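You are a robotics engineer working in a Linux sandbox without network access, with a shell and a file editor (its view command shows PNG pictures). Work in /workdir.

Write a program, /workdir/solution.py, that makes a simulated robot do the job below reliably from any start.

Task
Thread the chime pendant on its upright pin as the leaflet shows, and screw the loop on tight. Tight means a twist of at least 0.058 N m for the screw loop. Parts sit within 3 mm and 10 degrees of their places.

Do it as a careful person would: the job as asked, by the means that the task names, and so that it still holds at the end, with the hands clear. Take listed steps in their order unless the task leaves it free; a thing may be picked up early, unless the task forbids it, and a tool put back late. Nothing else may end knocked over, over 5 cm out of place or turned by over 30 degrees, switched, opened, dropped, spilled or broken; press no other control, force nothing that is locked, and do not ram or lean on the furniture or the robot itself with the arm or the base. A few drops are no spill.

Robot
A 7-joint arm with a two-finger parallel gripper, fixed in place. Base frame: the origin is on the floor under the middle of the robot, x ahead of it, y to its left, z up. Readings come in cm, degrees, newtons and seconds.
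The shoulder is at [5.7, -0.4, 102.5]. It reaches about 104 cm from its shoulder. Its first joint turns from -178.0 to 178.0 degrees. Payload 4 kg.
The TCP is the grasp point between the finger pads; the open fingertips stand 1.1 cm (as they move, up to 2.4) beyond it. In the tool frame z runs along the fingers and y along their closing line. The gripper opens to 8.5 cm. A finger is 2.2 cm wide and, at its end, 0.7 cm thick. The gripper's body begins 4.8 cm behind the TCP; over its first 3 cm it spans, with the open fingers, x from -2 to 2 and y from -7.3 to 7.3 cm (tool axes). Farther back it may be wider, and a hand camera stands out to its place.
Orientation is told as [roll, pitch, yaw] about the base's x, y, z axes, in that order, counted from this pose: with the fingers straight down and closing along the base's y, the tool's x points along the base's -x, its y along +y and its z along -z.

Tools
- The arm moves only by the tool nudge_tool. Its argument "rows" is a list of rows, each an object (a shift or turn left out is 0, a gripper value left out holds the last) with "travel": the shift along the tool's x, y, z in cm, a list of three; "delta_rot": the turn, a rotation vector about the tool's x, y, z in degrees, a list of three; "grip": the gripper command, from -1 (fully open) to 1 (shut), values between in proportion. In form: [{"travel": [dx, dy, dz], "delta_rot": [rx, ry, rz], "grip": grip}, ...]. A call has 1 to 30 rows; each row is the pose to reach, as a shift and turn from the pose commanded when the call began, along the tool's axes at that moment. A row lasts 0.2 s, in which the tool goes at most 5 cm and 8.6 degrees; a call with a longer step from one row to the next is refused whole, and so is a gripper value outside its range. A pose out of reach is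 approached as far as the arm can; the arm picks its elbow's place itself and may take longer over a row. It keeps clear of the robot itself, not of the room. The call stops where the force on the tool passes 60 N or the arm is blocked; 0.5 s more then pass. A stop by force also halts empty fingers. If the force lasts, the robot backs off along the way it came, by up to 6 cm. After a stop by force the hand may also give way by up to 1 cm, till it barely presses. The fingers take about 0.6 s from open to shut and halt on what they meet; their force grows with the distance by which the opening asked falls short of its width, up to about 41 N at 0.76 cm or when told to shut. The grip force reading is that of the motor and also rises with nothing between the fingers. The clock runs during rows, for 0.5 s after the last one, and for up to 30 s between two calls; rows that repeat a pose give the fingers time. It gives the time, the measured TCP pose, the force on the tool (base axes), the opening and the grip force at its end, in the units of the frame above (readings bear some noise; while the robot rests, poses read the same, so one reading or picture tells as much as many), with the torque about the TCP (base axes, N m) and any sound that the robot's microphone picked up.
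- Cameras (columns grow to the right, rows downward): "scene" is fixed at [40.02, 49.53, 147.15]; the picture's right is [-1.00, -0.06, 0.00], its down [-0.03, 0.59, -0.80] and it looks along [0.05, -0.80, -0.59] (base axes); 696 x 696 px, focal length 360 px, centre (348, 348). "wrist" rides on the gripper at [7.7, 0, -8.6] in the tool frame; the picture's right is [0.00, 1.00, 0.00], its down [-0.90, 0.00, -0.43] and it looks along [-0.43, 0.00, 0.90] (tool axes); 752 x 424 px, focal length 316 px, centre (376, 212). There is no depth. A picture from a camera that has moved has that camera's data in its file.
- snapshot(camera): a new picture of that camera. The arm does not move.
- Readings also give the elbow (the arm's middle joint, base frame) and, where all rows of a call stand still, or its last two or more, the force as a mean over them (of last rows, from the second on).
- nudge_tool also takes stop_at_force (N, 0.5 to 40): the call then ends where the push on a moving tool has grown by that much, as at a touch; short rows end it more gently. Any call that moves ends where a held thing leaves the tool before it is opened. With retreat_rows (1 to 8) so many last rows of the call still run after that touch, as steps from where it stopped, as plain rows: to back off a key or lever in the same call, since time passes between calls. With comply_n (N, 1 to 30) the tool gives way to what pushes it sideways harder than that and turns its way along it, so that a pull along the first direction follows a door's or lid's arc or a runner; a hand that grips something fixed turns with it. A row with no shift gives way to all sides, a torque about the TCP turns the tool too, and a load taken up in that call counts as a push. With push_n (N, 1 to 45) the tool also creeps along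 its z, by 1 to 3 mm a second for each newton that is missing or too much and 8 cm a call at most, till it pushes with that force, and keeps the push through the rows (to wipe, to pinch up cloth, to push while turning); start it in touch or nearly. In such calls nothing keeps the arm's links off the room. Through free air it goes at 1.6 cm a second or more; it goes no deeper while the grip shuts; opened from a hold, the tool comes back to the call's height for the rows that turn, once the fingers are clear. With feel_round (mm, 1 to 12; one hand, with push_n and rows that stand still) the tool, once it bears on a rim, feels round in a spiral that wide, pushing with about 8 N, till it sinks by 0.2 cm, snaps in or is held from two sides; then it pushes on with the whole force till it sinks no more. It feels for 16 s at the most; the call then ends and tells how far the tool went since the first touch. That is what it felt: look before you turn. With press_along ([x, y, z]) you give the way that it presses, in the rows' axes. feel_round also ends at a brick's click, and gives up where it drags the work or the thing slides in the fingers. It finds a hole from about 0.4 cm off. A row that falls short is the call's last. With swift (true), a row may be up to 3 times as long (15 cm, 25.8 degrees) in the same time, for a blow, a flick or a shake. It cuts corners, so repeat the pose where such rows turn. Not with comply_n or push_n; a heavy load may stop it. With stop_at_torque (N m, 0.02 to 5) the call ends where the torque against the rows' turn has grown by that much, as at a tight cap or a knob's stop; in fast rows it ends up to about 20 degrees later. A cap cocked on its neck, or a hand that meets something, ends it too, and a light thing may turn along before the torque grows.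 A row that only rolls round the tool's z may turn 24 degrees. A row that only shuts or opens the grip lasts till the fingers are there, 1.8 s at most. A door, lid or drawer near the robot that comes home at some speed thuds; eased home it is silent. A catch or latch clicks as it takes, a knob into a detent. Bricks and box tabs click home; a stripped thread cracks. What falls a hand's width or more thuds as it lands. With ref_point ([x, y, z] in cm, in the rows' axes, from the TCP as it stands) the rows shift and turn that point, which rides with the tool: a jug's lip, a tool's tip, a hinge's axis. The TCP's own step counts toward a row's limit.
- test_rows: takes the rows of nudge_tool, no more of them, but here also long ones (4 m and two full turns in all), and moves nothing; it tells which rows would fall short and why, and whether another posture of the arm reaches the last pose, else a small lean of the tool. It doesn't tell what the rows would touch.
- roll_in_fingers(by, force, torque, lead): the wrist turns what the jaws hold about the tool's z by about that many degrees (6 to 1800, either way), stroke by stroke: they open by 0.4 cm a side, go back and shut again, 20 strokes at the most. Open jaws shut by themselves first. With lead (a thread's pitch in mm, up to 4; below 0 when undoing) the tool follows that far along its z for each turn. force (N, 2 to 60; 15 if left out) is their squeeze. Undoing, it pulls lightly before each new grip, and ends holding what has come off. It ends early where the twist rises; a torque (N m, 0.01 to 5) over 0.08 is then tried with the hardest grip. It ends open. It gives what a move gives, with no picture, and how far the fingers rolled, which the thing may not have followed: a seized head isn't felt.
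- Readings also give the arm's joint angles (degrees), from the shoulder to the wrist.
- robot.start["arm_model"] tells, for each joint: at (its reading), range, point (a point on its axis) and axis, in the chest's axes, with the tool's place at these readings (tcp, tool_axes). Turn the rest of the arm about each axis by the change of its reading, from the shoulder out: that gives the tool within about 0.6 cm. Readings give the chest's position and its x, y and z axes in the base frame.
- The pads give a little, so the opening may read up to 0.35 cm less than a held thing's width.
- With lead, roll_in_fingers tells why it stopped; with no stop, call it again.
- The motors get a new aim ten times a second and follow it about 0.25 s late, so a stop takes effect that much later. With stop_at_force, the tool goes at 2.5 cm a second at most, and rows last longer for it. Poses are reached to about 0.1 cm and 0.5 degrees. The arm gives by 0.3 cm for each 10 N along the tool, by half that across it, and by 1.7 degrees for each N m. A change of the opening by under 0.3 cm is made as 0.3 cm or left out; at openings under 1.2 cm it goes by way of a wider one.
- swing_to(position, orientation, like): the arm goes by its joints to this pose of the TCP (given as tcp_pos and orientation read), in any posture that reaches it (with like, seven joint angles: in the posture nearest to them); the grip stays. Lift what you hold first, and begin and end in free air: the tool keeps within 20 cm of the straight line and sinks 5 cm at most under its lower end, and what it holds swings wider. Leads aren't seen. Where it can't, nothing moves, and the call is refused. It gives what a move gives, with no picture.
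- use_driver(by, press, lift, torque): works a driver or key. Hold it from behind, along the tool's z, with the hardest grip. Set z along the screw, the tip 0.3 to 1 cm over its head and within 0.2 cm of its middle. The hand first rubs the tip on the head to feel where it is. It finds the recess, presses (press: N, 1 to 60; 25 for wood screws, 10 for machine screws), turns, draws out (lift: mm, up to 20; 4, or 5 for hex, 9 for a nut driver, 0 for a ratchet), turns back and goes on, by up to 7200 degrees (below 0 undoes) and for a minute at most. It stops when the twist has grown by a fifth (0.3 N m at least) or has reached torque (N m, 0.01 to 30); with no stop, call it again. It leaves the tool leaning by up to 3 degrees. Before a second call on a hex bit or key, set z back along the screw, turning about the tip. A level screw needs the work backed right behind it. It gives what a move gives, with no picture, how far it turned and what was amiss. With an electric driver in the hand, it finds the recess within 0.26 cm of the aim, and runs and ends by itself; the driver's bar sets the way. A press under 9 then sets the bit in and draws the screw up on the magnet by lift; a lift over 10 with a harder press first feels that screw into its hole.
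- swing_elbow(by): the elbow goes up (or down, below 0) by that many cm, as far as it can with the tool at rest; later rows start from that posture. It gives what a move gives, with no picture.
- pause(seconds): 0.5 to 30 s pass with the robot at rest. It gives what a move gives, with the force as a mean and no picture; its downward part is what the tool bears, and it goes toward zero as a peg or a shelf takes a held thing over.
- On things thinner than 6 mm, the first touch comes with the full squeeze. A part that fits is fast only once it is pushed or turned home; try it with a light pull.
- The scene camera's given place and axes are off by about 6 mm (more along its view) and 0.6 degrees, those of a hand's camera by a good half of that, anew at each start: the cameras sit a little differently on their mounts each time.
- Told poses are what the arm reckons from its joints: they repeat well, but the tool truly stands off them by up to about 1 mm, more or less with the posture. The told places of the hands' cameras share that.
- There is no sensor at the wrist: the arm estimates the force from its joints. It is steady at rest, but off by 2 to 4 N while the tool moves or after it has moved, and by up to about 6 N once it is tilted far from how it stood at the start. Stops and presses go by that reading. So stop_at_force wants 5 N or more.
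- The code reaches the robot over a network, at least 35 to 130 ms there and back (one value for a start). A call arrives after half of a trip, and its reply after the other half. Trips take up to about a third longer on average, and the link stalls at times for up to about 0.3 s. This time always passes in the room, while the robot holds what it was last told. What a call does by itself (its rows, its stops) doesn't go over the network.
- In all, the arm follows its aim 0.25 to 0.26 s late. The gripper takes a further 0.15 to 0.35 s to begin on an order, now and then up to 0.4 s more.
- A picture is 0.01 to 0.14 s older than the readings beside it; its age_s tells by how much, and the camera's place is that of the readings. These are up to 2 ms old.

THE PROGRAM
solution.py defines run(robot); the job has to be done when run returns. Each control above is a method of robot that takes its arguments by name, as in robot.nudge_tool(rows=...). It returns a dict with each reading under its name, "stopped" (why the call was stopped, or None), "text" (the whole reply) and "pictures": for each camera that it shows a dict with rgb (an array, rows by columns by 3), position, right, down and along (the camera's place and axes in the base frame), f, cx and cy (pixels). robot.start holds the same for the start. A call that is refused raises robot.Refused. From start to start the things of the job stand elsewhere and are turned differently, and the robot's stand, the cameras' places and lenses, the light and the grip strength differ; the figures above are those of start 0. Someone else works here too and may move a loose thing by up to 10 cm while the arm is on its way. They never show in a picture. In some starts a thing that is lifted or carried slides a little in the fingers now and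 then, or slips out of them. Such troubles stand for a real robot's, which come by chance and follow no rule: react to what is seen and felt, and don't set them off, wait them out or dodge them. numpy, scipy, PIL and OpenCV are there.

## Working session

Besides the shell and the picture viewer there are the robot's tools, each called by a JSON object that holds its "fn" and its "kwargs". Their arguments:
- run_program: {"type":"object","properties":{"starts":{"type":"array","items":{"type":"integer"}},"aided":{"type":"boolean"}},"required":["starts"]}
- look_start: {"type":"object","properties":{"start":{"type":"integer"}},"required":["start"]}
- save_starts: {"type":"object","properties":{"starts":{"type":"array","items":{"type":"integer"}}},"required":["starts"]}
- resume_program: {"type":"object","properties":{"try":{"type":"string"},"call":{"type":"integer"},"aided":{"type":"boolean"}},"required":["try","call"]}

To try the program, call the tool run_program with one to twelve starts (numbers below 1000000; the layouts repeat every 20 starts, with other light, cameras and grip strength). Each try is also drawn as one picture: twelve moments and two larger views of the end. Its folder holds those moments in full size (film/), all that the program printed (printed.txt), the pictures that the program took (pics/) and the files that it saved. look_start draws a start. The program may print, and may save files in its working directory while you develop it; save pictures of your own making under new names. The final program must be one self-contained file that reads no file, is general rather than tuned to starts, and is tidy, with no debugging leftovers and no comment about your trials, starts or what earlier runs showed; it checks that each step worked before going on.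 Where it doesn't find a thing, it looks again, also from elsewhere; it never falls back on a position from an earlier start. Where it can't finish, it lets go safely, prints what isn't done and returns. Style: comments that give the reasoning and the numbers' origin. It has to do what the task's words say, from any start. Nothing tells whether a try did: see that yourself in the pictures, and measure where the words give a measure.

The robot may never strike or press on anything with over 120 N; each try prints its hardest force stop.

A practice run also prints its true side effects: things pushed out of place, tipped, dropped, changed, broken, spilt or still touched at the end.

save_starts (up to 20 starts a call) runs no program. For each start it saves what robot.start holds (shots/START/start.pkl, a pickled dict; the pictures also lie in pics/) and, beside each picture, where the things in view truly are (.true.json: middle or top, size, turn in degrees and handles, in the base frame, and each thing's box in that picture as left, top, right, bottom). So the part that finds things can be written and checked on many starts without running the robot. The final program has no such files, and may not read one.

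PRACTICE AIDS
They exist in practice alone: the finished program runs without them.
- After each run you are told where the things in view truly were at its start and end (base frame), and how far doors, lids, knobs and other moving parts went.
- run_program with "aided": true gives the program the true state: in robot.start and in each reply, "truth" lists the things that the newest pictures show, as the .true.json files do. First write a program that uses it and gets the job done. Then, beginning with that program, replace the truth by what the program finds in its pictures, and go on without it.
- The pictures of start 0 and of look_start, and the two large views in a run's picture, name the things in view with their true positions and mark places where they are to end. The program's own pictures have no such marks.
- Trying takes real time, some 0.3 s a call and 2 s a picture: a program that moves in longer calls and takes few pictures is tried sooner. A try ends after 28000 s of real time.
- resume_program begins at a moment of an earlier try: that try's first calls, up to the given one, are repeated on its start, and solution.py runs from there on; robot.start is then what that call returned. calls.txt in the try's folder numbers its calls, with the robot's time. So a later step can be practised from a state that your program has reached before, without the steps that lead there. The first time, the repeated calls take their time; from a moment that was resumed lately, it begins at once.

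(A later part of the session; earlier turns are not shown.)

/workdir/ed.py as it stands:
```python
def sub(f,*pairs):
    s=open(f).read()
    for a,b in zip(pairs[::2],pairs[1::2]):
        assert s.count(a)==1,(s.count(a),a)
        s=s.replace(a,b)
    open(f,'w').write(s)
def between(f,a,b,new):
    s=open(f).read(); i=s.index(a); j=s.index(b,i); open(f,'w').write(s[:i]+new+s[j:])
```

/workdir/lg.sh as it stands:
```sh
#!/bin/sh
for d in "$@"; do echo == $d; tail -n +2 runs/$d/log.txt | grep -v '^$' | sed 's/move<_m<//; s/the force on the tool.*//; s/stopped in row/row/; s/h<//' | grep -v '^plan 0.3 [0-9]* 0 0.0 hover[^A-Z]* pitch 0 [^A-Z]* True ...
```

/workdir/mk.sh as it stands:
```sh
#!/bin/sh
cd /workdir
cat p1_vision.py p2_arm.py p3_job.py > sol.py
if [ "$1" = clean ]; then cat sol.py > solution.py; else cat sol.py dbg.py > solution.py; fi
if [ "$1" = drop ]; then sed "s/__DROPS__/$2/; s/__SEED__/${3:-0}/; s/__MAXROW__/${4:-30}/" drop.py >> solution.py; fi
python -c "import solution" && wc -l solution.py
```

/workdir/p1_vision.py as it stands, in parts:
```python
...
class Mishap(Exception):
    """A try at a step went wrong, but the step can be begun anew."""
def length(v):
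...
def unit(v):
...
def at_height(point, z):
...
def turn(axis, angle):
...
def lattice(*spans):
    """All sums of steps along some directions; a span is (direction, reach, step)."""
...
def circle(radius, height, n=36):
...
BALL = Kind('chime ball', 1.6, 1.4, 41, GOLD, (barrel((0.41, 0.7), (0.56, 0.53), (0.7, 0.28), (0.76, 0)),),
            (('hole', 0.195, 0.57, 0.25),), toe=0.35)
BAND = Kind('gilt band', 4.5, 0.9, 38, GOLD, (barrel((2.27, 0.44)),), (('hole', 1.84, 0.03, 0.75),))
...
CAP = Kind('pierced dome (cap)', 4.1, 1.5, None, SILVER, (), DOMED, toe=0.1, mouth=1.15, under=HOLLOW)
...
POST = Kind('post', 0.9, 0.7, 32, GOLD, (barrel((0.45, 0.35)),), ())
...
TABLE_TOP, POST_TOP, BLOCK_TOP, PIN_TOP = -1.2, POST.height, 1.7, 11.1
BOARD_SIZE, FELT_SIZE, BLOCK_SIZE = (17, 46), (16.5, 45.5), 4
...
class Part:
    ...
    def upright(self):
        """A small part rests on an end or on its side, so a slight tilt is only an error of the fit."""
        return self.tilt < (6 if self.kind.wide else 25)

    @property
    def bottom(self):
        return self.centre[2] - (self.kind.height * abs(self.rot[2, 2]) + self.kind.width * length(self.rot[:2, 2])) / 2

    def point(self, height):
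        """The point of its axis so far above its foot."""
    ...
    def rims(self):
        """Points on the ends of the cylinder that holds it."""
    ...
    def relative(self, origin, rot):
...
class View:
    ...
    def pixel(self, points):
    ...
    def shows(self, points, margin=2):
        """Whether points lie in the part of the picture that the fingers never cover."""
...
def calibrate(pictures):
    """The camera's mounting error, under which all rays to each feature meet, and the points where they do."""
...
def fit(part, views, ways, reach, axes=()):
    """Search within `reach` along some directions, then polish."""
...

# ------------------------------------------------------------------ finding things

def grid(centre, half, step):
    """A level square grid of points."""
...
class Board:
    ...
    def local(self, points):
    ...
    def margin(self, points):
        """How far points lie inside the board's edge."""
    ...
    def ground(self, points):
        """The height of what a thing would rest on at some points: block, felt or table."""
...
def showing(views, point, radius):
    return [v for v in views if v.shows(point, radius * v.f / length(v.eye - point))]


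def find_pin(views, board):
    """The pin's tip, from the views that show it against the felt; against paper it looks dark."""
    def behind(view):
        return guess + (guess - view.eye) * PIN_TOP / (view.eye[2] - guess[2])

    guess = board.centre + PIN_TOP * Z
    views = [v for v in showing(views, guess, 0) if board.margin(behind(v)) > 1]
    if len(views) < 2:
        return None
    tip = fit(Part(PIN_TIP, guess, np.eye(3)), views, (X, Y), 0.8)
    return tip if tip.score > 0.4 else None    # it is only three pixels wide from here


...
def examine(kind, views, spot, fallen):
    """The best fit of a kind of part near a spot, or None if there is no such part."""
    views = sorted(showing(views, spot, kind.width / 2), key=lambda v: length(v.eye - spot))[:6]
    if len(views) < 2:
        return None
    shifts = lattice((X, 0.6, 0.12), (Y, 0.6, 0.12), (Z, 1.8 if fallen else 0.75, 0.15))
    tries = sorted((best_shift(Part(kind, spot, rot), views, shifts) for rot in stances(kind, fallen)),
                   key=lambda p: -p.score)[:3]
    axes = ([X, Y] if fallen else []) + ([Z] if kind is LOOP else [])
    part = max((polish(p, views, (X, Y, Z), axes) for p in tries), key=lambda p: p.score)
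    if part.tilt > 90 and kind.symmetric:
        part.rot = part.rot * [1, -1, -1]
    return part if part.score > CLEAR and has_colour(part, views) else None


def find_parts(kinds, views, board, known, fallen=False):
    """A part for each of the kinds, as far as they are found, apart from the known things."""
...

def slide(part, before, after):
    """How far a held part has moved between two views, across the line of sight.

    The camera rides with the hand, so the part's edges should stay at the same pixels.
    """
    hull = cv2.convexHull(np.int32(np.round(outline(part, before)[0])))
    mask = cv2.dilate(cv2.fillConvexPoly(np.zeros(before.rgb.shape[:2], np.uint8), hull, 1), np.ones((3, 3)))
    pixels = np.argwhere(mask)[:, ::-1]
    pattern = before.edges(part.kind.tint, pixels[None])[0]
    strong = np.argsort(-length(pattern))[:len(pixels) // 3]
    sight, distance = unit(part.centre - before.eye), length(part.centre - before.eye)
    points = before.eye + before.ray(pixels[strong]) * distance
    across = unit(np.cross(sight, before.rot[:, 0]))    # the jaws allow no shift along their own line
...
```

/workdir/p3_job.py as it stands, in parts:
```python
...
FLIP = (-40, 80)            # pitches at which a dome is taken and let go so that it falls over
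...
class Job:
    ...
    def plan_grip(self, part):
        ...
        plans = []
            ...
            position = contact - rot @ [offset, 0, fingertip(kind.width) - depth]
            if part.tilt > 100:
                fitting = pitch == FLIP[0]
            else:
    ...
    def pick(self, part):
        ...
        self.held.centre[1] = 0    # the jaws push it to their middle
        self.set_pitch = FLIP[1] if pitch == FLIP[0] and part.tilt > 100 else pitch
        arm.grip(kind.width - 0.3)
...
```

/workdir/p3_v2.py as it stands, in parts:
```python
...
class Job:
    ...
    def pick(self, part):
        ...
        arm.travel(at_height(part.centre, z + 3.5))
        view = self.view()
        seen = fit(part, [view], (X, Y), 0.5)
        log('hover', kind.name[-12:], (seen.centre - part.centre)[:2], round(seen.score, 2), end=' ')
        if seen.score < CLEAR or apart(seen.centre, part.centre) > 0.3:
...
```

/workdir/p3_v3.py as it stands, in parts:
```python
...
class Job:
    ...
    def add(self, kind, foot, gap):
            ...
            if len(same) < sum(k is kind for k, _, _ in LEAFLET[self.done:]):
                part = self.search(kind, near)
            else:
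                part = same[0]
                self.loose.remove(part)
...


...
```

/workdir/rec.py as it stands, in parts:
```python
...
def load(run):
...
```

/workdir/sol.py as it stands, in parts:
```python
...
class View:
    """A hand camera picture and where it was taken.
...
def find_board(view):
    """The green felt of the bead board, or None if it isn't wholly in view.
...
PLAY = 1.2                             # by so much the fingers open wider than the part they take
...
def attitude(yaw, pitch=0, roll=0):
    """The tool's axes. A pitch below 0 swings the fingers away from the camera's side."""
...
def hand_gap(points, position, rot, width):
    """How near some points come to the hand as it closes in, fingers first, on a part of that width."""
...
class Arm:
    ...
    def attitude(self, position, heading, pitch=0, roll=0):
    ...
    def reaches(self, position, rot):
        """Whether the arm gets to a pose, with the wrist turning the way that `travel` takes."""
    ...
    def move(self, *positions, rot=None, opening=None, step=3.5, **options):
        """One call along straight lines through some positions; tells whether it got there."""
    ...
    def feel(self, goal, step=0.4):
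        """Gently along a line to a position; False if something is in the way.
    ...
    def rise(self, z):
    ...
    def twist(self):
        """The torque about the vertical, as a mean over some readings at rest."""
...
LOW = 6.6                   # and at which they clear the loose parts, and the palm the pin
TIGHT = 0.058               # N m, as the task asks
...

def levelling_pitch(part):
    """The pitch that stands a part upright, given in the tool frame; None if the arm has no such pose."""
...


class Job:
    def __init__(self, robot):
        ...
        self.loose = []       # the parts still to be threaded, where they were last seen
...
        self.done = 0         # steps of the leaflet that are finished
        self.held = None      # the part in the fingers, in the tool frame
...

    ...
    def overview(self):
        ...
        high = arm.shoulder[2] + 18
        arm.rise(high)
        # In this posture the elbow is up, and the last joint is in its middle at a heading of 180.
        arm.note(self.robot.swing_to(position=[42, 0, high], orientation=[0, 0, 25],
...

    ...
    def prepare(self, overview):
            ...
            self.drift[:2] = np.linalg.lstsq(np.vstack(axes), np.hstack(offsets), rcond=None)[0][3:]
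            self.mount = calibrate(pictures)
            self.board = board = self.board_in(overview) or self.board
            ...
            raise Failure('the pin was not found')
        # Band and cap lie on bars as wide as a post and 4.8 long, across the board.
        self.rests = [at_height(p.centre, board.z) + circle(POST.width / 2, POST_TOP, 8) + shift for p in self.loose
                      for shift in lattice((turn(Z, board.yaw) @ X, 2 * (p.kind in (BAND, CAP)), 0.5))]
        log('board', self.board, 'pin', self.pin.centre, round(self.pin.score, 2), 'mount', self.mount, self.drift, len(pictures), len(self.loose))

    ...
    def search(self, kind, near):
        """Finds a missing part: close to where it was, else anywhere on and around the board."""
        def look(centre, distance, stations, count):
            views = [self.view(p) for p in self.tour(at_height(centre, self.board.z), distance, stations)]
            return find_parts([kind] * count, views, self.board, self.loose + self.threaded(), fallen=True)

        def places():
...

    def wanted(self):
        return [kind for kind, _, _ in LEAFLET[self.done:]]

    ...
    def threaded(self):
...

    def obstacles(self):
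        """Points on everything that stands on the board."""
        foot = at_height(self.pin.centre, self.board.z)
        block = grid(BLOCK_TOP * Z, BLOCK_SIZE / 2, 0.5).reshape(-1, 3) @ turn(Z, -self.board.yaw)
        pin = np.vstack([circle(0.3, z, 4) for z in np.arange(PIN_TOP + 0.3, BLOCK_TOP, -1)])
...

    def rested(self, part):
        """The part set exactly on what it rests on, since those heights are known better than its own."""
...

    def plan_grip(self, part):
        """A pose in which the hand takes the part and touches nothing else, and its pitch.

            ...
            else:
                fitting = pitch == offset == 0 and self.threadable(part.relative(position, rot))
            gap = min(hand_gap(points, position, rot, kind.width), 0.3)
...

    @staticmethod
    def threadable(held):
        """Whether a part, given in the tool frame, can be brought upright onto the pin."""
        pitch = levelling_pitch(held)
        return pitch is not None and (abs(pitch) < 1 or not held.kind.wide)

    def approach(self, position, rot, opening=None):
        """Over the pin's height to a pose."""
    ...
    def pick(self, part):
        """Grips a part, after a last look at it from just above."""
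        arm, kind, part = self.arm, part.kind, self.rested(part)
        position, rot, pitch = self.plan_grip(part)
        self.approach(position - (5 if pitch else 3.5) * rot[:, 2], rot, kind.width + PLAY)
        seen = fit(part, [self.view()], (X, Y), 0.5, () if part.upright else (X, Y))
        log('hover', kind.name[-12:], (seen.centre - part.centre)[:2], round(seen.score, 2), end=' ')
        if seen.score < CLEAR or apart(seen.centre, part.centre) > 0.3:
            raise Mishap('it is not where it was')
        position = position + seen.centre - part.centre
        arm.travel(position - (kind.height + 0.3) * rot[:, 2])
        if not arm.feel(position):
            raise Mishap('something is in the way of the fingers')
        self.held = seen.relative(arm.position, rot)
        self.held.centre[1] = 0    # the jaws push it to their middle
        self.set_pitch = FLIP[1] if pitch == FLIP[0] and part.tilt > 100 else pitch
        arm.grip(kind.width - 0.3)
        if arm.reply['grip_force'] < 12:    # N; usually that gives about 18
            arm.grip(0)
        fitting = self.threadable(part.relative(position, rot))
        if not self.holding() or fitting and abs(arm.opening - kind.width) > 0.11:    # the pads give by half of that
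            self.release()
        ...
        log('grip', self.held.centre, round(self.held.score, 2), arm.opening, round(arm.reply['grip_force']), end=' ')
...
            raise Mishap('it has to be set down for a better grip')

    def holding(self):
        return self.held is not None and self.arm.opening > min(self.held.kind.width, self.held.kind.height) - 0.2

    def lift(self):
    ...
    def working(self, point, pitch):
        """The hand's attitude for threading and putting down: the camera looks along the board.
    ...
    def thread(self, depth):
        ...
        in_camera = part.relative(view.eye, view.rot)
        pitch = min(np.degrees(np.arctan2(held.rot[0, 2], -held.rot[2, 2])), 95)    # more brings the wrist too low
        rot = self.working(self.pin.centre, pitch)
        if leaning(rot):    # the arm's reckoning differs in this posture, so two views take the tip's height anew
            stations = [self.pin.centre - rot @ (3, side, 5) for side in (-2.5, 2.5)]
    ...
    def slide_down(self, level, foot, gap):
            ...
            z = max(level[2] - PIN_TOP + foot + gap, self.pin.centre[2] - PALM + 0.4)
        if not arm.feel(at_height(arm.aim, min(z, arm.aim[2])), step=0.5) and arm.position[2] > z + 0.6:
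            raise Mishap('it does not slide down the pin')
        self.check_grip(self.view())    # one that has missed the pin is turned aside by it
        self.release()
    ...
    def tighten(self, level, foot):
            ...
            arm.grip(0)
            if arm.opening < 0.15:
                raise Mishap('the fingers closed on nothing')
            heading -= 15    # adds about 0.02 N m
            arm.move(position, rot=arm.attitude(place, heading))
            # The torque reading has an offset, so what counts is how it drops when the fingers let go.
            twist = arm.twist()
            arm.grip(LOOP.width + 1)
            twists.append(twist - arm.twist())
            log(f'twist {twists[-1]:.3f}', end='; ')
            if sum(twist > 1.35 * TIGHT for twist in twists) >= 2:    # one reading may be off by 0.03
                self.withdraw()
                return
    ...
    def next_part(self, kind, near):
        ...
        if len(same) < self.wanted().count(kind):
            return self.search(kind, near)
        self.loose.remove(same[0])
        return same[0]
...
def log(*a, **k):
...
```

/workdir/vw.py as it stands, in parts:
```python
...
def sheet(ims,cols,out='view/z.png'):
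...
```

```bash
cd /workdir && python - <<'E'
from ed import *
f='p1_vision.py'
sub(f,'''        """A small part rests on an end or on its side, so a slight tilt is only an error of the fit."""
        return self.tilt < (6 if self.kind.wide else 25)
''','''        """A bead rests on an end or on its side, so a moderate tilt is only an error of the fit."""
        return self.tilt < (6 if self.kind.wide else 15 if self.kind is BALL else 45)
''',
'''# ------------------------------------------------------------------ finding things
''','''def by_hole(ball, view):
    """The ball turned as its hole shows; its outline is too round to tell that.

    The hole is a small dark spot. It scores 0.3 to 1, the shade between highlights about 0.1.
    """
    rots = Rotation.from_euler('yz', list(itertools.product(range(0, 91, 3), range(0, 360, 3))), True).as_matrix()
    size = int(0.9 * view.f / length(view.eye - ball.centre)) | 1
    dark = cv2.morphologyEx(np.log(view.rgb[..., :2].sum(2) + 20), cv2.MORPH_BLACKHAT,
                            cv2.getStructuringElement(cv2.MORPH_ELLIPSE, (size, size)))
    facing = rots[:, :, 2] @ unit(view.eye - ball.centre)
    hole = np.vstack([circle(0.07, 0.6, 4), circle(0.16, 0.6, 8)])
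    pixels = view.pixel(ball.centre + np.sign(facing)[:, None, None] * (hole @ rots.transpose(0, 2, 1)))
    scores = np.minimum(np.abs(facing), 0.5) * cv2.remap(dark, np.float32(pixels), None, cv2.INTER_LINEAR).mean(1)
    return replace(ball, rot=rots[scores.argmax()], score=scores.max())


# ------------------------------------------------------------------ finding things
''',
'''    return [v for v in views if v.shows(point, radius * v.f / length(v.eye - point))]
''','''    """The six nearest views that show all of a ball of that radius about a point."""
    views = [v for v in views if v.shows(point, radius * v.f / length(v.eye - point))]
    return sorted(views, key=lambda v: length(v.eye - point))[:6]


def find_leaflet(features, board):
    """Points all over the leaflet, which leans back behind the board; its print gives most features there."""
    x, y, z = board.local(features).T
    on = (x > BOARD_SIZE[0] / 2) & (x < 25) & (np.abs(y) < BOARD_SIZE[1] / 2) & (z > 1)
    if on.sum() < 20:
        return np.empty((0, 3))
    plane = least_squares(lambda p: (p[0] + p[1] * y + p[2] * z - x)[on], [10, 0, 0.5], loss='cauchy', f_scale=0.2).x
    y, z = np.mgrid[y[on].min() - 2:y[on].max() + 2:0.7, TABLE_TOP:22:0.7].reshape(2, -1)
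    return board.centre + np.c_[plane[0] + plane[1] * y + plane[2] * z, y, z] @ turn(Z, -board.yaw)
''',
'''    views = [v for v in showing(views, guess, 0) if board.margin(behind(v)) > 1]
''','''    views = showing([v for v in views if board.margin(behind(v)) > 1], guess, 0)
''',
'''    views = sorted(showing(views, spot, kind.width / 2), key=lambda v: length(v.eye - spot))[:6]
''','''    views = showing(views, spot, kind.width / 2)
''',
'''def slide(part, before, after):''','''def rested(part, views, board):
    """The part set exactly on what it rests on, since those heights are known better than its own."""
    kind, views = part.kind, showing(views, part.centre, 0)
    if part.upright:
        part = replace(part, rot=turn(Z, part.spin))
    elif kind.wide:
        return part
    levels = np.unique([*board.ground(part.centre + circle(0.5, 0, 8)), board.z + POST_TOP])
    heights = levels + (kind.height if part.upright else kind.width) / 2
    tries = [fit(replace(part, centre=at_height(part.centre, z)), views, (X, Y), 0.4)
             for z in heights if views and abs(z - part.centre[2]) < 0.55]
    return max(tries, key=lambda p: p.score, default=part)


def slide(part, before, after):''')
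f='p3_job.py'
between(f,'    def rested(self, part):','    def plan_grip','')
sub(f,'''        self.rests = []       # points on the posts and bars that they stood on at first
''','''        self.fixed = None     # points on the pin, its block, the parts' posts and the leaflet
''',
'''        arm.rise(high)
        # In this''','''        arm.move(at_height(arm.aim, max(arm.aim[2], high)))
        # In this''',
'self.mount = calibrate(pictures)','self.mount, features = calibrate(pictures)',
'''        # Band and cap lie on bars as wide as a post and 4.8 long, across the board.
        self.rests = [at_height(p.centre, board.z) + circle(POST.width / 2, POST_TOP, 8) + shift for p in self.loose
                      for shift in lattice((turn(Z, board.yaw) @ X, 2 * (p.kind in (BAND, CAP)), 0.5))]
''','''        self.loose = [rested(part, views, board) for part in self.loose]
        foot = at_height(self.pin.centre, board.z)
        block = foot + grid(BLOCK_TOP * Z, BLOCK_SIZE / 2, 0.5).reshape(-1, 3) @ turn(Z, -board.yaw)
        pin = [foot + circle(0.3, z, 4) for z in np.arange(PIN_TOP + 0.3, BLOCK_TOP, -1)]
        # Band and cap lie on bars as wide as a post and 4.8 long, across the board.
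        posts = [at_height(p.centre, board.z) + circle(POST.width / 2, POST_TOP, 8) + shift for p in self.loose
                 for shift in lattice((turn(Z, board.yaw) @ X, 2 * (p.kind in (BAND, CAP)), 0.5))]
        self.fixed = np.vstack([block, *pin, *posts, find_leaflet(features, board)])
''',
'''            return find_parts([kind] * count, views, self.board, self.loose + self.threaded(), fallen=True)
''','''            parts = find_parts([kind] * count, views, self.board, self.loose + self.threaded(), fallen=True)
            return [rested(part, views, self.board) for part in parts]
''',
'''    def wanted(self):''','''    def seek_hole(self, ball):
        """Looks at a fallen ball from all round, as far as there is room, till its hole shows well."""
        arm, position, best = self.arm, at_height(ball.centre, self.board.z + LOW), replace(ball, score=0)
        for heading in range(20, 341, 64):
            rot = arm.attitude(position, heading)
            if best.score < 0.35 and hand_gap(self.obstacles(), position, rot, BALL.width) > 0.5 \\
                    and arm.reaches(position, rot):
                self.approach(position, rot, BALL.width + PLAY)
                view = self.view()
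                best = max(best, by_hole(fit(ball, [view], (X, Y), 0.3), view), key=lambda p: p.score)
                log('hole', heading, round(best.score, 2), round(best.tilt), best.rot[:, 2], end='; ')
        return replace(ball, rot=np.eye(3) if best.upright else best.rot)

    def wanted(self):''')
between(f,'    def obstacles(self):','    def plan_grip','''    def obstacles(self):
        return np.vstack([self.fixed, *[p.rims()[::2] for p in self.loose + self.threaded()]])

''')
sub(f,'''        arm, kind, part = self.arm, part.kind, self.rested(part)
''','''        arm, kind = self.arm, part.kind
''',
'''        seen = fit(part, [self.view()], (X, Y), 0.5, () if part.upright else (X, Y))
''','''        view = self.view()
        seen = fit(part, [view], (X, Y), 0.5, () if part.upright or kind is BALL else (X, Y))
''',
'''        position = position + seen.centre - part.centre
''','''        position = position + seen.centre - part.centre
        fitting = pitch == 0 and self.threadable(part.relative(position, rot))
        if kind is BALL:
            hole = by_hole(seen, view)
            log('hole', round(hole.score, 2), round(hole.tilt), hole.rot[:, 2], end=' ')
            seen = replace(seen, rot=np.eye(3) if hole.upright else hole.rot)
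            fitting = pitch == 0 and hole.score > 0.2 and self.threadable(seen.relative(position, rot), 0.25)
''',
'''        fitting = self.threadable(part.relative(position, rot))
        if not self.holding()''','''        if not self.holding()''',
'''        if pitch or abs(self.held.centre[0]) > 0.4 or not fitting:''','''        if abs(self.held.centre[0]) > 0.4 or not fitting:''',
'''    @staticmethod
    def threadable(held):
        """Whether a part, given in the tool frame, can be brought upright onto the pin."""
        pitch = levelling_pitch(held)
        return pitch is not None and (abs(pitch) < 1 or not held.kind.wide)

''','',
'''        return self.held is not None and self.arm.opening > min(self.held.kind.width, self.held.kind.height) - 0.2
''','''        """Empty fingers either reach the opening asked and go slack, or shut altogether."""
        return self.held is not None and self.arm.reply['grip_force'] > 5 and self.arm.opening > 0.2
''',
'''        pitch = min(np.degrees(np.arctan2(held.rot[0, 2], -held.rot[2, 2])), 95)    # more brings the wrist too low
        rot = self.working(self.pin.centre, pitch)
''','''        axis = held.rot[:, 2]
        pitch = min(levelling_pitch(held), 95)    # more brings the wrist too low
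        rot = self.working(self.pin.centre, pitch) @ turn(np.cross(axis, unit(axis * [1, 0, 1])), np.degrees(1))
''')
s=open(f).read().replace('self.threadable(','threadable('); open(f,'w').write(s)
between(f,'def levelling_pitch','class Job','''def levelling_pitch(held):
    """The pitch that stands a part upright, given in the tool frame."""
    return np.degrees(np.arctan2(held.rot[0, 2], -held.rot[2, 2]))


def threadable(held, skew=0.1):
    """Whether the arm can bring a part upright onto the pin, with its axis at most so skew to the jaws."""
    pitch = levelling_pitch(held)
    return abs(held.rot[1, 2]) < skew and (abs(pitch) < 1 if held.kind.wide else -40 < pitch < 110)


''')
sub(f,'''            return self.search(kind, near)
''','''            part = self.search(kind, near)
            return self.seek_hole(part) if kind is BALL else part
''',
'''        if not arm.feel(at_height(arm.aim, min(z, arm.aim[2])), step=0.5) and arm.position[2] > z + 0.6:
            raise Mishap('it does not slide down the pin')
''','''        # If it binds on the way, it is well on the pin by then, and slides on by itself when let go.
        if not arm.feel(at_height(arm.aim, min(z, arm.aim[2])), step=0.5) and arm.position[2] > max(z, level[2] - 1) + 0.2:
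            raise Mishap('it does not slide down the pin')
''',
'''            if arm.opening < 0.15:
                raise Mishap('the fingers closed on nothing')
''','''            shut = arm.opening
            if shut < 0.15:
                raise Mishap('the fingers closed on nothing')
''',
'''            twist = arm.twist()
''','''            twist, pried = arm.twist(), arm.opening > shut + 0.2
''',
'''            log(f'twist {twists[-1]:.3f}', end='; ')
            if sum(twist > 1.35 * TIGHT for twist in twists) >= 2:    # one reading may be off by 0.03
''','''            log(f'twist {twists[-1]:.3f} {shut} {pried:d}', end='; ')
            # One reading may be off by 0.1, so three count, and only after a quarter turn. An eye 1.2 wide
            # that pries apart jaws of 15 N or more bears over 0.1 N m, and would follow them no further.
            if pried or len(twists) >= 6 and np.median(twists[-3:]) > 1.35 * TIGHT:
''')
E
./mk.sh; grep -n "rests\|levelling" p3_job.py; python - <<'E'
import sys; sys.path.insert(0,'/workdir')
from sol import *
r=Rotation.from_euler('yz',[[30,60]],True).as_matrix()[0]; print(np.allclose(r,turn(Z,60)@turn(Y,30)))
a=unit(np.array([.8,.2,-.5])); print(turn(np.cross(a, unit(a * [1, 0, 1])), np.degrees(1))@a)
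E
```

```text
1278 solution.py
19:def levelling_pitch(held):
26:    pitch = levelling_pitch(held)
349:        pitch = min(levelling_pitch(held), 95)    # more brings the wrist too low
True
[ 0.84799733  0.0015162  -0.52999833]
```

```bash
cd /workdir && python - <<'E'
from ed import *
sub('p1_vision.py','''    return replace(ball, rot=rots[scores.argmax()], score=scores.max())
''','''    best = scores.argmax()
    return replace(ball, rot=rots[best] * ([1, 1, 1] if facing[best] > 0 else [1, -1, -1]), score=scores[best])
''',
'''    def bottom(self):''','''    def overturned(self):
        return self.kind.wide and self.tilt > 100

    @property
    def bottom(self):''')
sub('p3_job.py','            if part.tilt > 100:\n','            if part.overturned:\n','pitch == FLIP[0] and part.tilt > 100 else','pitch == FLIP[0] and part.overturned else')
E
./mk.sh
```

```text
1283 solution.py
```

{"fn": "run_program", "kwargs": {"starts": [35,41,42,43,44,45], "aided": true}}

```text
start 35: the program ran to its end; ended at 711 s after 388 calls; force stops 0; side effects: none; picture: runs/023_start35/film.png
truly, at the start (base frame, cm): carnelian bead middle [55.0, -2.0, 92.3], turned -90.0 degrees; fluted spacer middle [55.0, -18.0, 92.1], turned -90.0 degrees; pierced dome middle [64.5, 0.0, 92.6], turned -90.0 degrees; chime ball middle [55.0, 8.5, 92.6], turned -90.0 degrees; gilt band middle [64.5, 8.5, 92.3], turned -90.0 degrees; pierced dome middle [64.5, -20.0, 92.6], turned -90.0 degrees; fluted spacer middle [55.0, -23.2, 92.1], turned -90.0 degrees; turquoise bead middle [60.9, -28.5, 92.4], turned -90.0 degrees; lapis bead middle [55.0, 3.2, 92.3], turned -90.0 degrees; fluted spacer middle [55.0, -28.5, 92.1], turned -90.0 degrees; carnelian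 bead middle [66.7, -28.5, 92.3], turned -90.0 degrees; bead board middle [60.5, -10.0, 91.4], turned -90.0 degrees
truly, at the end (base frame, cm): fluted spacer middle [60.5, -10.0, 94.3], turned -13.0 degrees; pierced dome middle [60.5, -10.0, 95.3], turned -32.0 degrees; chime ball middle [60.5, -10.0, 95.7], turned -42.0 degrees; gilt band middle [60.5, -10.0, 96.2], turned -40.0 degrees; pierced dome middle [60.5, -10.0, 97.0], turned -12.0 degrees; fluted spacer middle [60.5, -10.0, 98.0], turned -5.0 degrees; turquoise bead middle [60.5, -10.0, 98.8], turned -7.0 degrees; lapis bead middle [60.5, -10.0, 99.7], turned -41.0 degrees; fluted spacer middle [60.5, -10.0, 100.4], turned -9.0 degrees; carnelian bead middle [60.5, -10.0, 101.1], turned -16.0 degrees; screw loop middle [60.5, -10.0, 102.7], turned 37.0 degrees; bead board middle [60.5, -10.0, 91.4], turned -90.0 degrees; pendant leaflet middle [79.5, -9.2, 102.0], turned -90.0 degrees; binding wire spool middle [81.0, -32.5, 92.5], turned -90.0 degrees; medium doming die middle [81.0, 17.0, 92.6], turned -90.0 degrees; hand file middle [88.0, -42.5, 91.1], turned -86.0 degrees
The pendant is threaded and its loop is tight.

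start 41: the program ran to its end; ended at 752 s after 413 calls; force stops 0; side effects: none; picture: runs/023_start41/film.png
truly, at the start (base frame, cm): carnelian bead middle [50.0, 8.0, 92.3], turned -90.0 degrees; fluted spacer middle [50.0, -8.0, 92.1], turned -90.0 degrees; pierced dome middle [59.5, 10.0, 92.6], turned -90.0 degrees; chime ball middle [50.0, 18.5, 92.6], turned -90.0 degrees; gilt band middle [59.5, 18.5, 92.3], turned -90.0 degrees; pierced dome middle [59.5, -10.0, 92.6], turned -90.0 degrees; fluted spacer middle [50.0, -13.2, 92.1], turned -90.0 degrees; turquoise bead middle [55.9, -18.5, 92.4], turned -90.0 degrees; lapis bead middle [50.0, 13.2, 92.3], turned -90.0 degrees; fluted spacer middle [50.0, -18.5, 92.1], turned -90.0 degrees; carnelian bead middle [61.7, -18.5, 92.3], turned -90.0 degrees; screw loop middle [49.3, 0.0, 93.0], turned -90.0 degrees; pendant pin middle [55.5, 0.0, 96.8], turned -90.0 degrees; bead board middle [55.5, 0.0, 91.4], turned -90.0 degrees; pendant leaflet middle [74.5, 0.8, 102.0], turned -90.0 degrees
truly, at the end (base frame, cm): fluted spacer middle [55.5, -0.1, 94.3], turned -11.0 degrees; pierced dome middle [55.6, 0.0, 95.3], turned -32.0 degrees; chime ball middle [55.5, 0.0, 95.7], turned -43.0 degrees; gilt band middle [55.6, 0.0, 96.2], turned -40.0 degrees; pierced dome middle [55.6, 0.0, 97.0], turned -11.0 degrees; fluted spacer middle [55.5, 0.0, 100.4], turned -16.0 degrees; turquoise bead middle [55.5, 0.0, 98.8], turned -7.0 degrees; lapis bead middle [55.5, 0.0, 99.7], turned -49.0 degrees; fluted spacer middle [55.6, 0.0, 98.0], turned -1.0 degrees; carnelian bead middle [55.5, 0.0, 101.1], turned -18.0 degrees; screw loop middle [55.5, 0.0, 102.7], turned -66.0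 degrees; bead board middle [55.5, 0.0, 91.4], turned -90.0 degrees; pendant leaflet middle [74.5, 0.8, 102.0], turned -90.0 degrees; binding wire spool middle [76.0, -22.5, 92.5], turned -90.0 degrees; medium doming die middle [76.0, 27.0, 92.6], turned -90.0 degrees; silver ring middle [74.3, -31.3, 90.6], turned -90.0 degrees
Step 12, screw loop: it has to be set down for a better grip.
The pendant is threaded and its loop is tight.

start 42: the program ran to its end; ended at 326 s after 225 calls; force stops 0; side effects: none; picture: runs/023_start42/film.png
truly, at the start (base frame, cm): carnelian bead middle [55.0, 8.0, 92.3], turned -90.0 degrees; pierced dome middle [64.5, 10.0, 92.6], turned -90.0 degrees; chime ball middle [55.0, 18.5, 92.6], turned -90.0 degrees; gilt band middle [64.5, 18.5, 92.3], turned -90.0 degrees; pierced dome middle [64.5, -10.0, 92.6], turned -90.0 degrees; fluted spacer middle [55.0, -13.2, 92.1], turned -90.0 degrees; turquoise bead middle [60.9, -18.5, 92.4], turned -90.0 degrees; lapis bead middle [55.0, 13.2, 92.3], turned -90.0 degrees; fluted spacer middle [55.0, -18.5, 92.1], turned -90.0 degrees; carnelian bead middle [66.7, -18.5, 92.3], turned -90.0 degrees; screw loop middle [54.3, 0.0, 93.0], turned -90.0 degrees; pendant pin middle [60.5, 0.0, 96.8], turned -90.0 degrees; bead board middle [60.5, 0.0, 91.4], turned -90.0 degrees
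truly, at the end (base frame, cm): pierced dome middle [60.4, 0.0, 95.3], turned -30.0 degrees; chime ball middle [60.4, 0.0, 95.7], turned -37.0 degrees; gilt band middle [60.5, 0.0, 96.3], turned -38.0 degrees; pierced dome middle [60.4, 0.0, 97.3], turned -9.0 degrees; fluted spacer middle [55.0, -13.2, 92.1], turned -90.0 degrees; turquoise bead middle [60.9, -18.5, 92.4], turned -90.0 degrees; lapis bead middle [55.0, 13.2, 92.3], turned -90.0 degrees; fluted spacer middle [55.0, -18.5, 92.1], turned -90.0 degrees; carnelian bead middle [66.7, -18.5, 92.3], turned -90.0 degrees; screw loop middle [54.3, 0.0, 93.0], turned -90.0 degrees; pendant pin middle [60.5, 0.0, 96.8], turned -90.0 degrees; bead board middle [60.5, 0.0, 91.4], turned -90.0 degrees; pendant leaflet middle [79.5, 1.4, 102.0], turned -90.0 degrees; parts dish middle [80.5, -33.0, 90.9], turned -90.0 degrees; hand file middle [88.0, -32.5, 91.1], turned -86.0 degrees
Stopped: a pierced dome (cap) was not found. Not done: pierced dome (cap), fluted spacer, turquoise bead, lapis bead, fluted spacer, carnelian bead, screw loop

start 43: the program ran to its end; ended at 536 s after 398 calls; force stops 51, the hardest at 91 N; side effects: chime board is still touched; picture: runs/023_start43/film.png
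truly, at the start (base frame, cm): carnelian bead middle [60.0, 13.0, 92.3], turned -90.0 degrees; fluted spacer middle [60.0, -3.0, 92.1], turned -90.0 degrees; pierced dome middle [69.5, 15.0, 92.6], turned -90.0 degrees; chime ball middle [60.0, 23.5, 92.6], turned -90.0 degrees; gilt band middle [69.5, 23.5, 92.3], turned -90.0 degrees; pierced dome middle [69.5, -5.0, 92.6], turned -90.0 degrees; fluted spacer middle [60.0, -8.2, 92.1], turned -90.0 degrees; turquoise bead middle [65.9, -13.5, 92.4], turned -90.0 degrees; fluted spacer middle [60.0, -13.5, 92.1], turned -90.0 degrees; carnelian bead middle [71.7, -13.5, 92.3], turned -90.0 degrees; screw loop middle [59.3, 5.0, 93.0], turned -90.0 degrees; pendant pin middle [65.5, 5.0, 96.8], turned -90.0 degrees; bead board middle [65.5, 5.0, 91.4], turned -90.0 degrees
truly, at the end (base frame, cm): bead board middle [66.4, 4.9, 91.4], turned -88.0 degrees; pendant leaflet middle [84.5, 5.8, 102.0], turned -90.0 degrees; binding wire spool middle [86.0, -17.5, 92.5], turned -90.0 degrees; parts dish middle [85.5, -28.0, 90.9], turned -90.0 degrees; hand file middle [93.0, -27.5, 91.1], turned -86.0 degrees; pendant blank middle [86.5, -39.0, 90.1], turned -90.0 degrees
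truly, parts that move: spark button slides from 0 (shut) to 5 (open) mm: -0 at the start, -0 to -0 on the way, -0 at the end; gas knob turns from 0 (shut) to 90 (open) degrees: 0 at the start, 0 to 0 on the way, 0 at the end
Step 11, carnelian bead: it moved in the fingers.
Step 11, carnelian bead: it slipped out of the fingers.
Stopped: a carnelian bead was not found. Not done: carnelian bead, screw loop

start 44: the program ran to its end; ended at 768 s after 419 calls; force stops 0; side effects: none; picture: runs/023_start44/film.png
truly, at the start (base frame, cm): fluted spacer middle [45.0, -3.0, 92.1], turned -90.0 degrees; pierced dome middle [54.5, 15.0, 92.6], turned -90.0 degrees; chime ball middle [45.0, 23.5, 92.6], turned -90.0 degrees; gilt band middle [54.5, 23.5, 92.3], turned -90.0 degrees; pierced dome middle [54.5, -5.0, 92.6], turned -90.0 degrees; fluted spacer middle [45.0, -8.2, 92.1], turned -90.0 degrees; turquoise bead middle [50.9, -13.5, 92.4], turned -90.0 degrees; lapis bead middle [45.0, 18.2, 92.3], turned -90.0 degrees; fluted spacer middle [45.0, -13.5, 92.1], turned -90.0 degrees; carnelian bead middle [56.7, -13.5, 92.3], turned -90.0 degrees; screw loop middle [44.3, 5.0, 93.0], turned -90.0 degrees; pendant pin middle [50.5, 5.0, 96.8], turned -90.0 degrees; bead board middle [50.5, 5.0, 91.4], turned -90.0 degrees
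truly, at the end (base frame, cm): fluted spacer middle [50.6, 5.0, 94.3], turned -5.0 degrees; pierced dome middle [50.5, 5.0, 95.3], turned -32.0 degrees; chime ball middle [50.5, 5.0, 95.7], turned -51.0 degrees; gilt band middle [50.6, 5.0, 96.2], turned -131.0 degrees; pierced dome middle [50.6, 5.0, 97.0], turned -2.0 degrees; fluted spacer middle [50.5, 5.0, 98.0], turned -3.0 degrees; turquoise bead middle [50.5, 5.0, 98.8], turned 2.0 degrees; lapis bead middle [50.5, 4.9, 99.7], turned -46.0 degrees; fluted spacer middle [50.5, 4.9, 100.4], turned -4.0 degrees; carnelian bead middle [50.5, 4.9, 101.1], turned -6.0 degrees; screw loop middle [50.5, 5.0, 102.7], turned 120.0 degrees; bead board middle [50.5, 5.0, 91.4], turned -90.0 degrees; pendant leaflet middle [69.5, 5.8, 102.0], turned -90.0 degrees; binding wire spool middle [71.0, -17.5, 92.5], turned -90.0 degrees; medium doming die middle [71.0, 32.0, 92.6], turned -90.0 degrees; silver ring middle [69.3, -26.3, 90.6], turned -90.0 degrees
Step 12, screw loop: it moved in the fingers.
The pendant is threaded and its loop is tight.

start 45: the program ran to its end; ended at 742 s after 418 calls; force stops 0; side effects: none; picture: runs/023_start45/film.png
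truly, at the start (base frame, cm): carnelian bead middle [50.0, 13.0, 92.3], turned -90.0 degrees; fluted spacer middle [50.0, -3.0, 92.1], turned -90.0 degrees; pierced dome middle [59.5, 15.0, 92.6], turned -90.0 degrees; chime ball middle [50.0, 23.5, 92.6], turned -90.0 degrees; gilt band middle [59.5, 23.5, 92.3], turned -90.0 degrees; pierced dome middle [59.5, -5.0, 92.6], turned -90.0 degrees; fluted spacer middle [50.0, -8.2, 92.1], turned -90.0 degrees; turquoise bead middle [55.9, -13.5, 92.4], turned -90.0 degrees; lapis bead middle [50.0, 18.2, 92.3], turned -90.0 degrees; fluted spacer middle [50.0, -13.5, 92.1], turned -90.0 degrees; carnelian bead middle [61.7, -13.5, 92.3], turned -90.0 degrees; screw loop middle [49.3, 5.0, 93.0], turned -90.0 degrees; pendant pin middle [55.5, 5.0, 96.8], turned -90.0 degrees; bead board middle [55.5, 5.0, 91.4], turned -90.0 degrees
truly, at the end (base frame, cm): carnelian bead middle [55.5, 4.9, 101.1], turned -51.0 degrees; fluted spacer middle [55.5, 5.0, 94.3], turned -8.0 degrees; pierced dome middle [55.5, 5.0, 95.3], turned -31.0 degrees; chime ball middle [55.5, 4.9, 95.7], turned -46.0 degrees; gilt band middle [55.5, 4.9, 96.2], turned -38.0 degrees; pierced dome middle [55.5, 4.9, 97.0], turned -8.0 degrees; fluted spacer middle [55.5, 5.0, 98.0], turned -9.0 degrees; turquoise bead middle [55.5, 4.9, 98.8], turned -2.0 degrees; lapis bead middle [55.5, 4.9, 99.7], turned -48.0 degrees; fluted spacer middle [55.5, 4.9, 100.4], turned -11.0 degrees; screw loop middle [55.5, 5.0, 102.7], turned 14.0 degrees; bead board middle [55.5, 5.0, 91.4], turned -90.0 degrees; pendant leaflet middle [74.5, 5.8, 102.0], turned -90.0 degrees; binding wire spool middle [76.0, -17.5, 92.5], turned -90.0 degrees; silver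 ring middle [74.3, -26.3, 90.6], turned -90.0 degrees; silver ring middle [76.7, -26.3, 90.6], turned -90.0 degrees
The pendant is threaded and its loop is tight.
```

```bash
cd /workdir && ./lg.sh 023_start43 | head -24; ./lg.sh 023_start42 | head -20;  ./lg.sh 023_start41 023_start44 023_start45 023_start35 | grep -v '^roll\|^eye\|stop.*screw<add' | cut -c1-200
```

```text
== 023_start43
plan 0.3 20 0 0.0 hover rnelian bead [ 0.   -0.01] 1.72 grip [0.03 0.   2.12] 1.56 1.28 17 slide -0.12 
MISHAP 281 it moved in the fingers
  short 288 [ 65.1  19.3 120.5] [ 58.38  17.05 118.6 ] [-0.6, 0.0, 107.9] [17.7, 40.0, -0.8, 22.0, 0.5, 117.5, -90.2]
  stop 292 tour<prepare<check_board<next_part<add [53.59, -7.65, 90.77] [-2.8, 1.6, 4.0] 8.56 row 12: 
  stop 294 tour<prepare<check_board<next_part<add [53.72, -8.21, 90.42] [-2.9, 1.0, 5.0] 8.56 row 3: 
  stop 296 tour<prepare<check_board<next_part<add [53.71, -8.2, 90.43] [-4.5, 0.2, 7.5] 8.6 row 3: 
  stop 298 tour<prepare<check_board<next_part<add [53.74, -8.15, 90.43] [-4.0, 1.8, 6.1] 8.64 row 3: 
  stop 300 tour<prepare<check_board<next_part<add [53.73, -8.11, 90.41] [-5.1, 1.1, 6.0] 8.56 row 3: 
  stop 302 tour<prepare<check_board<next_part<add [53.76, -8.1, 90.39] [-7.2, 2.1, 6.9] 8.56 row 3: 
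  stop 304 tour<prepare<check_board<next_part<add [53.73, -7.68, 90.28] [-4.3, 1.2, 4.7] 8.6 row 3: 
  stop 306 tour<prepare<check_board<next_part<add [53.86, -7.35, 90.04] [-0.7, 2.0, 3.5] 8.6 row 3: 
  stop 308 tour<prepare<check_board<next_part<add [53.62, -7.82, 89.77] [-1.9, 1.2, 3.8] 8.64 row 3: 
  stop 310 tour<prepare<check_board<next_part<add [53.92, -9.25, 89.48] [2.3, -5.3, 2.1] 8.32 row 4: 
  stop 312 tour<prepare<check_board<next_part<add [54.28, -9.36, 89.51] [-8.2, 5.6, 7.0] 8.28 row 3: 
  stop 314 tour<prepare<check_board<next_part<add [54.26, -9.27, 89.47] [-8.4, 4.5, 8.6] 8.32 row 3: 
  stop 316 tour<prepare<check_board<next_part<add [54.3, -9.23, 89.51] [-10.0, 5.1, 8.5] 8.36 row 3: 
  stop 318 tour<prepare<check_board<next_part<add [54.25, -8.94, 89.55] [-7.6, 4.3, 8.7] 8.44 row 3: 
  stop 320 tour<prepare<check_board<next_part<add [54.27, -8.8, 89.56] [-5.5, 4.1, 8.0] 8.44 row 3: 
  stop 322 tour<prepare<check_board<next_part<add [54.26, -8.61, 89.62] [-6.2, 2.3, 7.8] 8.48 row 3: 
  stop 324 tour<prepare<check_board<next_part<add [54.24, -8.31, 89.6] [-7.3, 2.5, 6.1] 8.56 row 3: 
  stop 326 tour<prepare<check_board<next_part<add [54.03, -8.06, 89.55] [-3.5, 1.5, 7.0] 8.6 row 3: 
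  stop 328 tour<prepare<check_board<next_part<add [54.15, -8.33, 89.43] [-3.3, 4.6, 6.9] 8.48 row 3: 
  stop 330 tour<prepare<check_board<next_part<add [54.16, -9.3, 89.53] [-8.7, 4.9, 7.8] 8.4 row 4: 
== 023_start42
seat 0.09 0.37 True
seat -0.17 0.29 False
seat 0.54 0.27 True
  short 206 [ 60.  -15.9 119.7] [ 58.69 -15.19 118.98] [-0.6, -0.5, 25.8] [-17.3, 39.8, -5.5, 21.7, 4.1, 117.8, -139.1]
  short 220 [ 60.2  15.  119.7] [ 59.    14.92 119.99] [-1.3, -2.6, 70.4] [16.2, 38.8, 6.6, 21.3, -6.5, 117.5, -123.9]
  short 224 [ 60.3 -12.  119.7] [ 58.84 -11.31 119.45] [-1.4, -0.1, 120.5] [-13.2, 37.7, -1.7, 24.6, 0.1, 116.7, -47.6]
== 023_start41
plan 0.3 20 -12 -0.0 hover screw loop [0.02 0.01] 1.87 grip [-0.1   0.    1.75] 1.87 1.32 19 
MISHAP 287 it has to be set down for a better grip
found screw loop [ 55.44 -13.95  92.36] 0 [0. 0. 1.] 1.36
plan 0.3 16 0 0.0 hover screw loop [-0.01  0.02] 1.56 grip [0.01 0.   1.45] 1.56 1.28 18 slide 0.00 pitch 0 tip [ 0.03 -0.02  0.  ] 1.31 slide -0.04 
twist -0.005 0.32 0; twist 0.140 0.32 0; twist 0.107 0.32 0; twist 0.090 0.32 0; twist 0.073 0.36 0; twist 0.120 0.36 0; 
== 023_start44
plan 0.13 210 0 0.0 hover screw loop [-0.05 -0.01] 0.91 grip [-0.03  0.    1.5 ] 0.91 1.27 18 slide -0.24 
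MISHAP 296 it moved in the fingers
found screw loop [50.35 18.99 92.38] 0 [0. 0. 1.] 1.45
plan 0.3 20 0 0.0 hover screw loop [ 0.   -0.02] 1.49 grip [0.02 0.   1.46] 1.49 1.27 18 slide -0.08 pitch 0 tip [ 0.03 -0.02  0.  ] 1.25 slide -0.08 
twist 0.038 0.32 0; twist 0.052 0.32 0; twist 0.075 0.32 0; twist 0.100 0.32 0; twist 0.130 0.32 0; twist 0.140 0.36 0; 
== 023_start45
plan 0.26 210 0 0.0 hover screw loop [-0.04 -0.01] 0.82 grip [-0.05  0.    1.51] 0.82 1.29 19 slide 0.00 pitch 0 tip [-0.01 -0.05  0.  ] 1.32 slide 0.00 
twist 0.037 0.3 0; twist 0.190 0.3 0; twist 0.085 0.3 0; twist 0.053 0.3 0; twist 0.078 0.3 0; twist 0.037 0.3 0; twist 0.110 0.3 0; twist 0.300 0.34 0; 
== 023_start35
plan 0.13 230 0 0.0 hover screw loop [-0.08 -0.01] 0.97 grip [0.04 0.   1.48] 0.97 1.29 19 slide 0.00 pitch 0 tip [-0.01  0.    0.  ] 1.45 slide 0.00 
twist 0.033 0.33 0; twist 0.025 0.33 0; twist 0.070 0.33 0; twist 0.090 0.33 0; twist 0.193 0.33 0; twist 0.125 0.33 0; 
```

View /workdir/runs/023_start43/film.png

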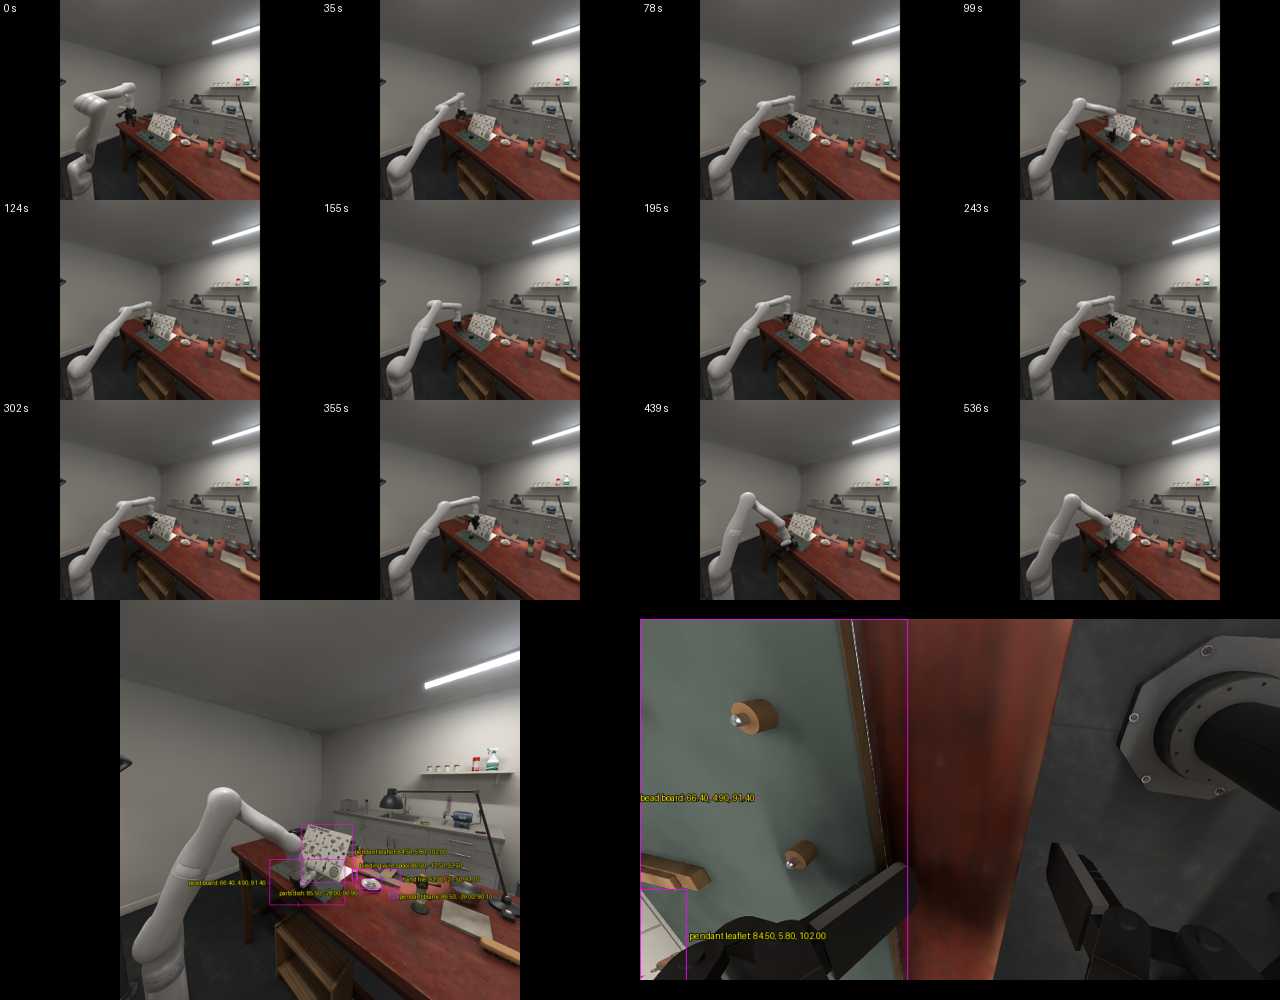

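```bash
cd /workdir && cat > u2.py <<'E'
import sys,time
from sol import *
from rec import *
R=load(sys.argv[1])
S=[s for s in R['shots'] if 'overview' in s['name']]
print([s['call'] for s in S])
ims=[]
for s in S[:2]:
    v=View(s['pic']); b=find_board(v); print(b)
    im=s['pic']['rgb'].copy()
    if b:
        c=b.centre+np.array([[8.5,23,0],[8.5,-23,0],[-8.5,-23,0],[-8.5,23,0]])@turn(Z,-b.yaw)
        cv2.polylines(im,[np.int32(v.pixel(c))],True,(255,0,0))
    smooth = cv2.blur(v.rgb, (5, 5)) + 1
    green = smooth[..., 1] / np.sqrt(smooth[..., 0] * smooth[..., 2])
    g=np.uint8(np.clip((green-0.95)*1500,0,255))
    ims+=[im,np.dstack([g]*3)]
sheet(ims,2)
E
python u2.py 023_start43
```

```text
[4, 291, 350]
Board(centre=array([65.07,  5.66, 91.6 ]), yaw=0.2052975594997406, balance=array([0.96, 0.96, 1.  ]))
Board(centre=array([58.2 ,  4.71, 55.67]), yaw=0.40489673614501953, balance=array([0.7 , 1.02, 1.39]))
```

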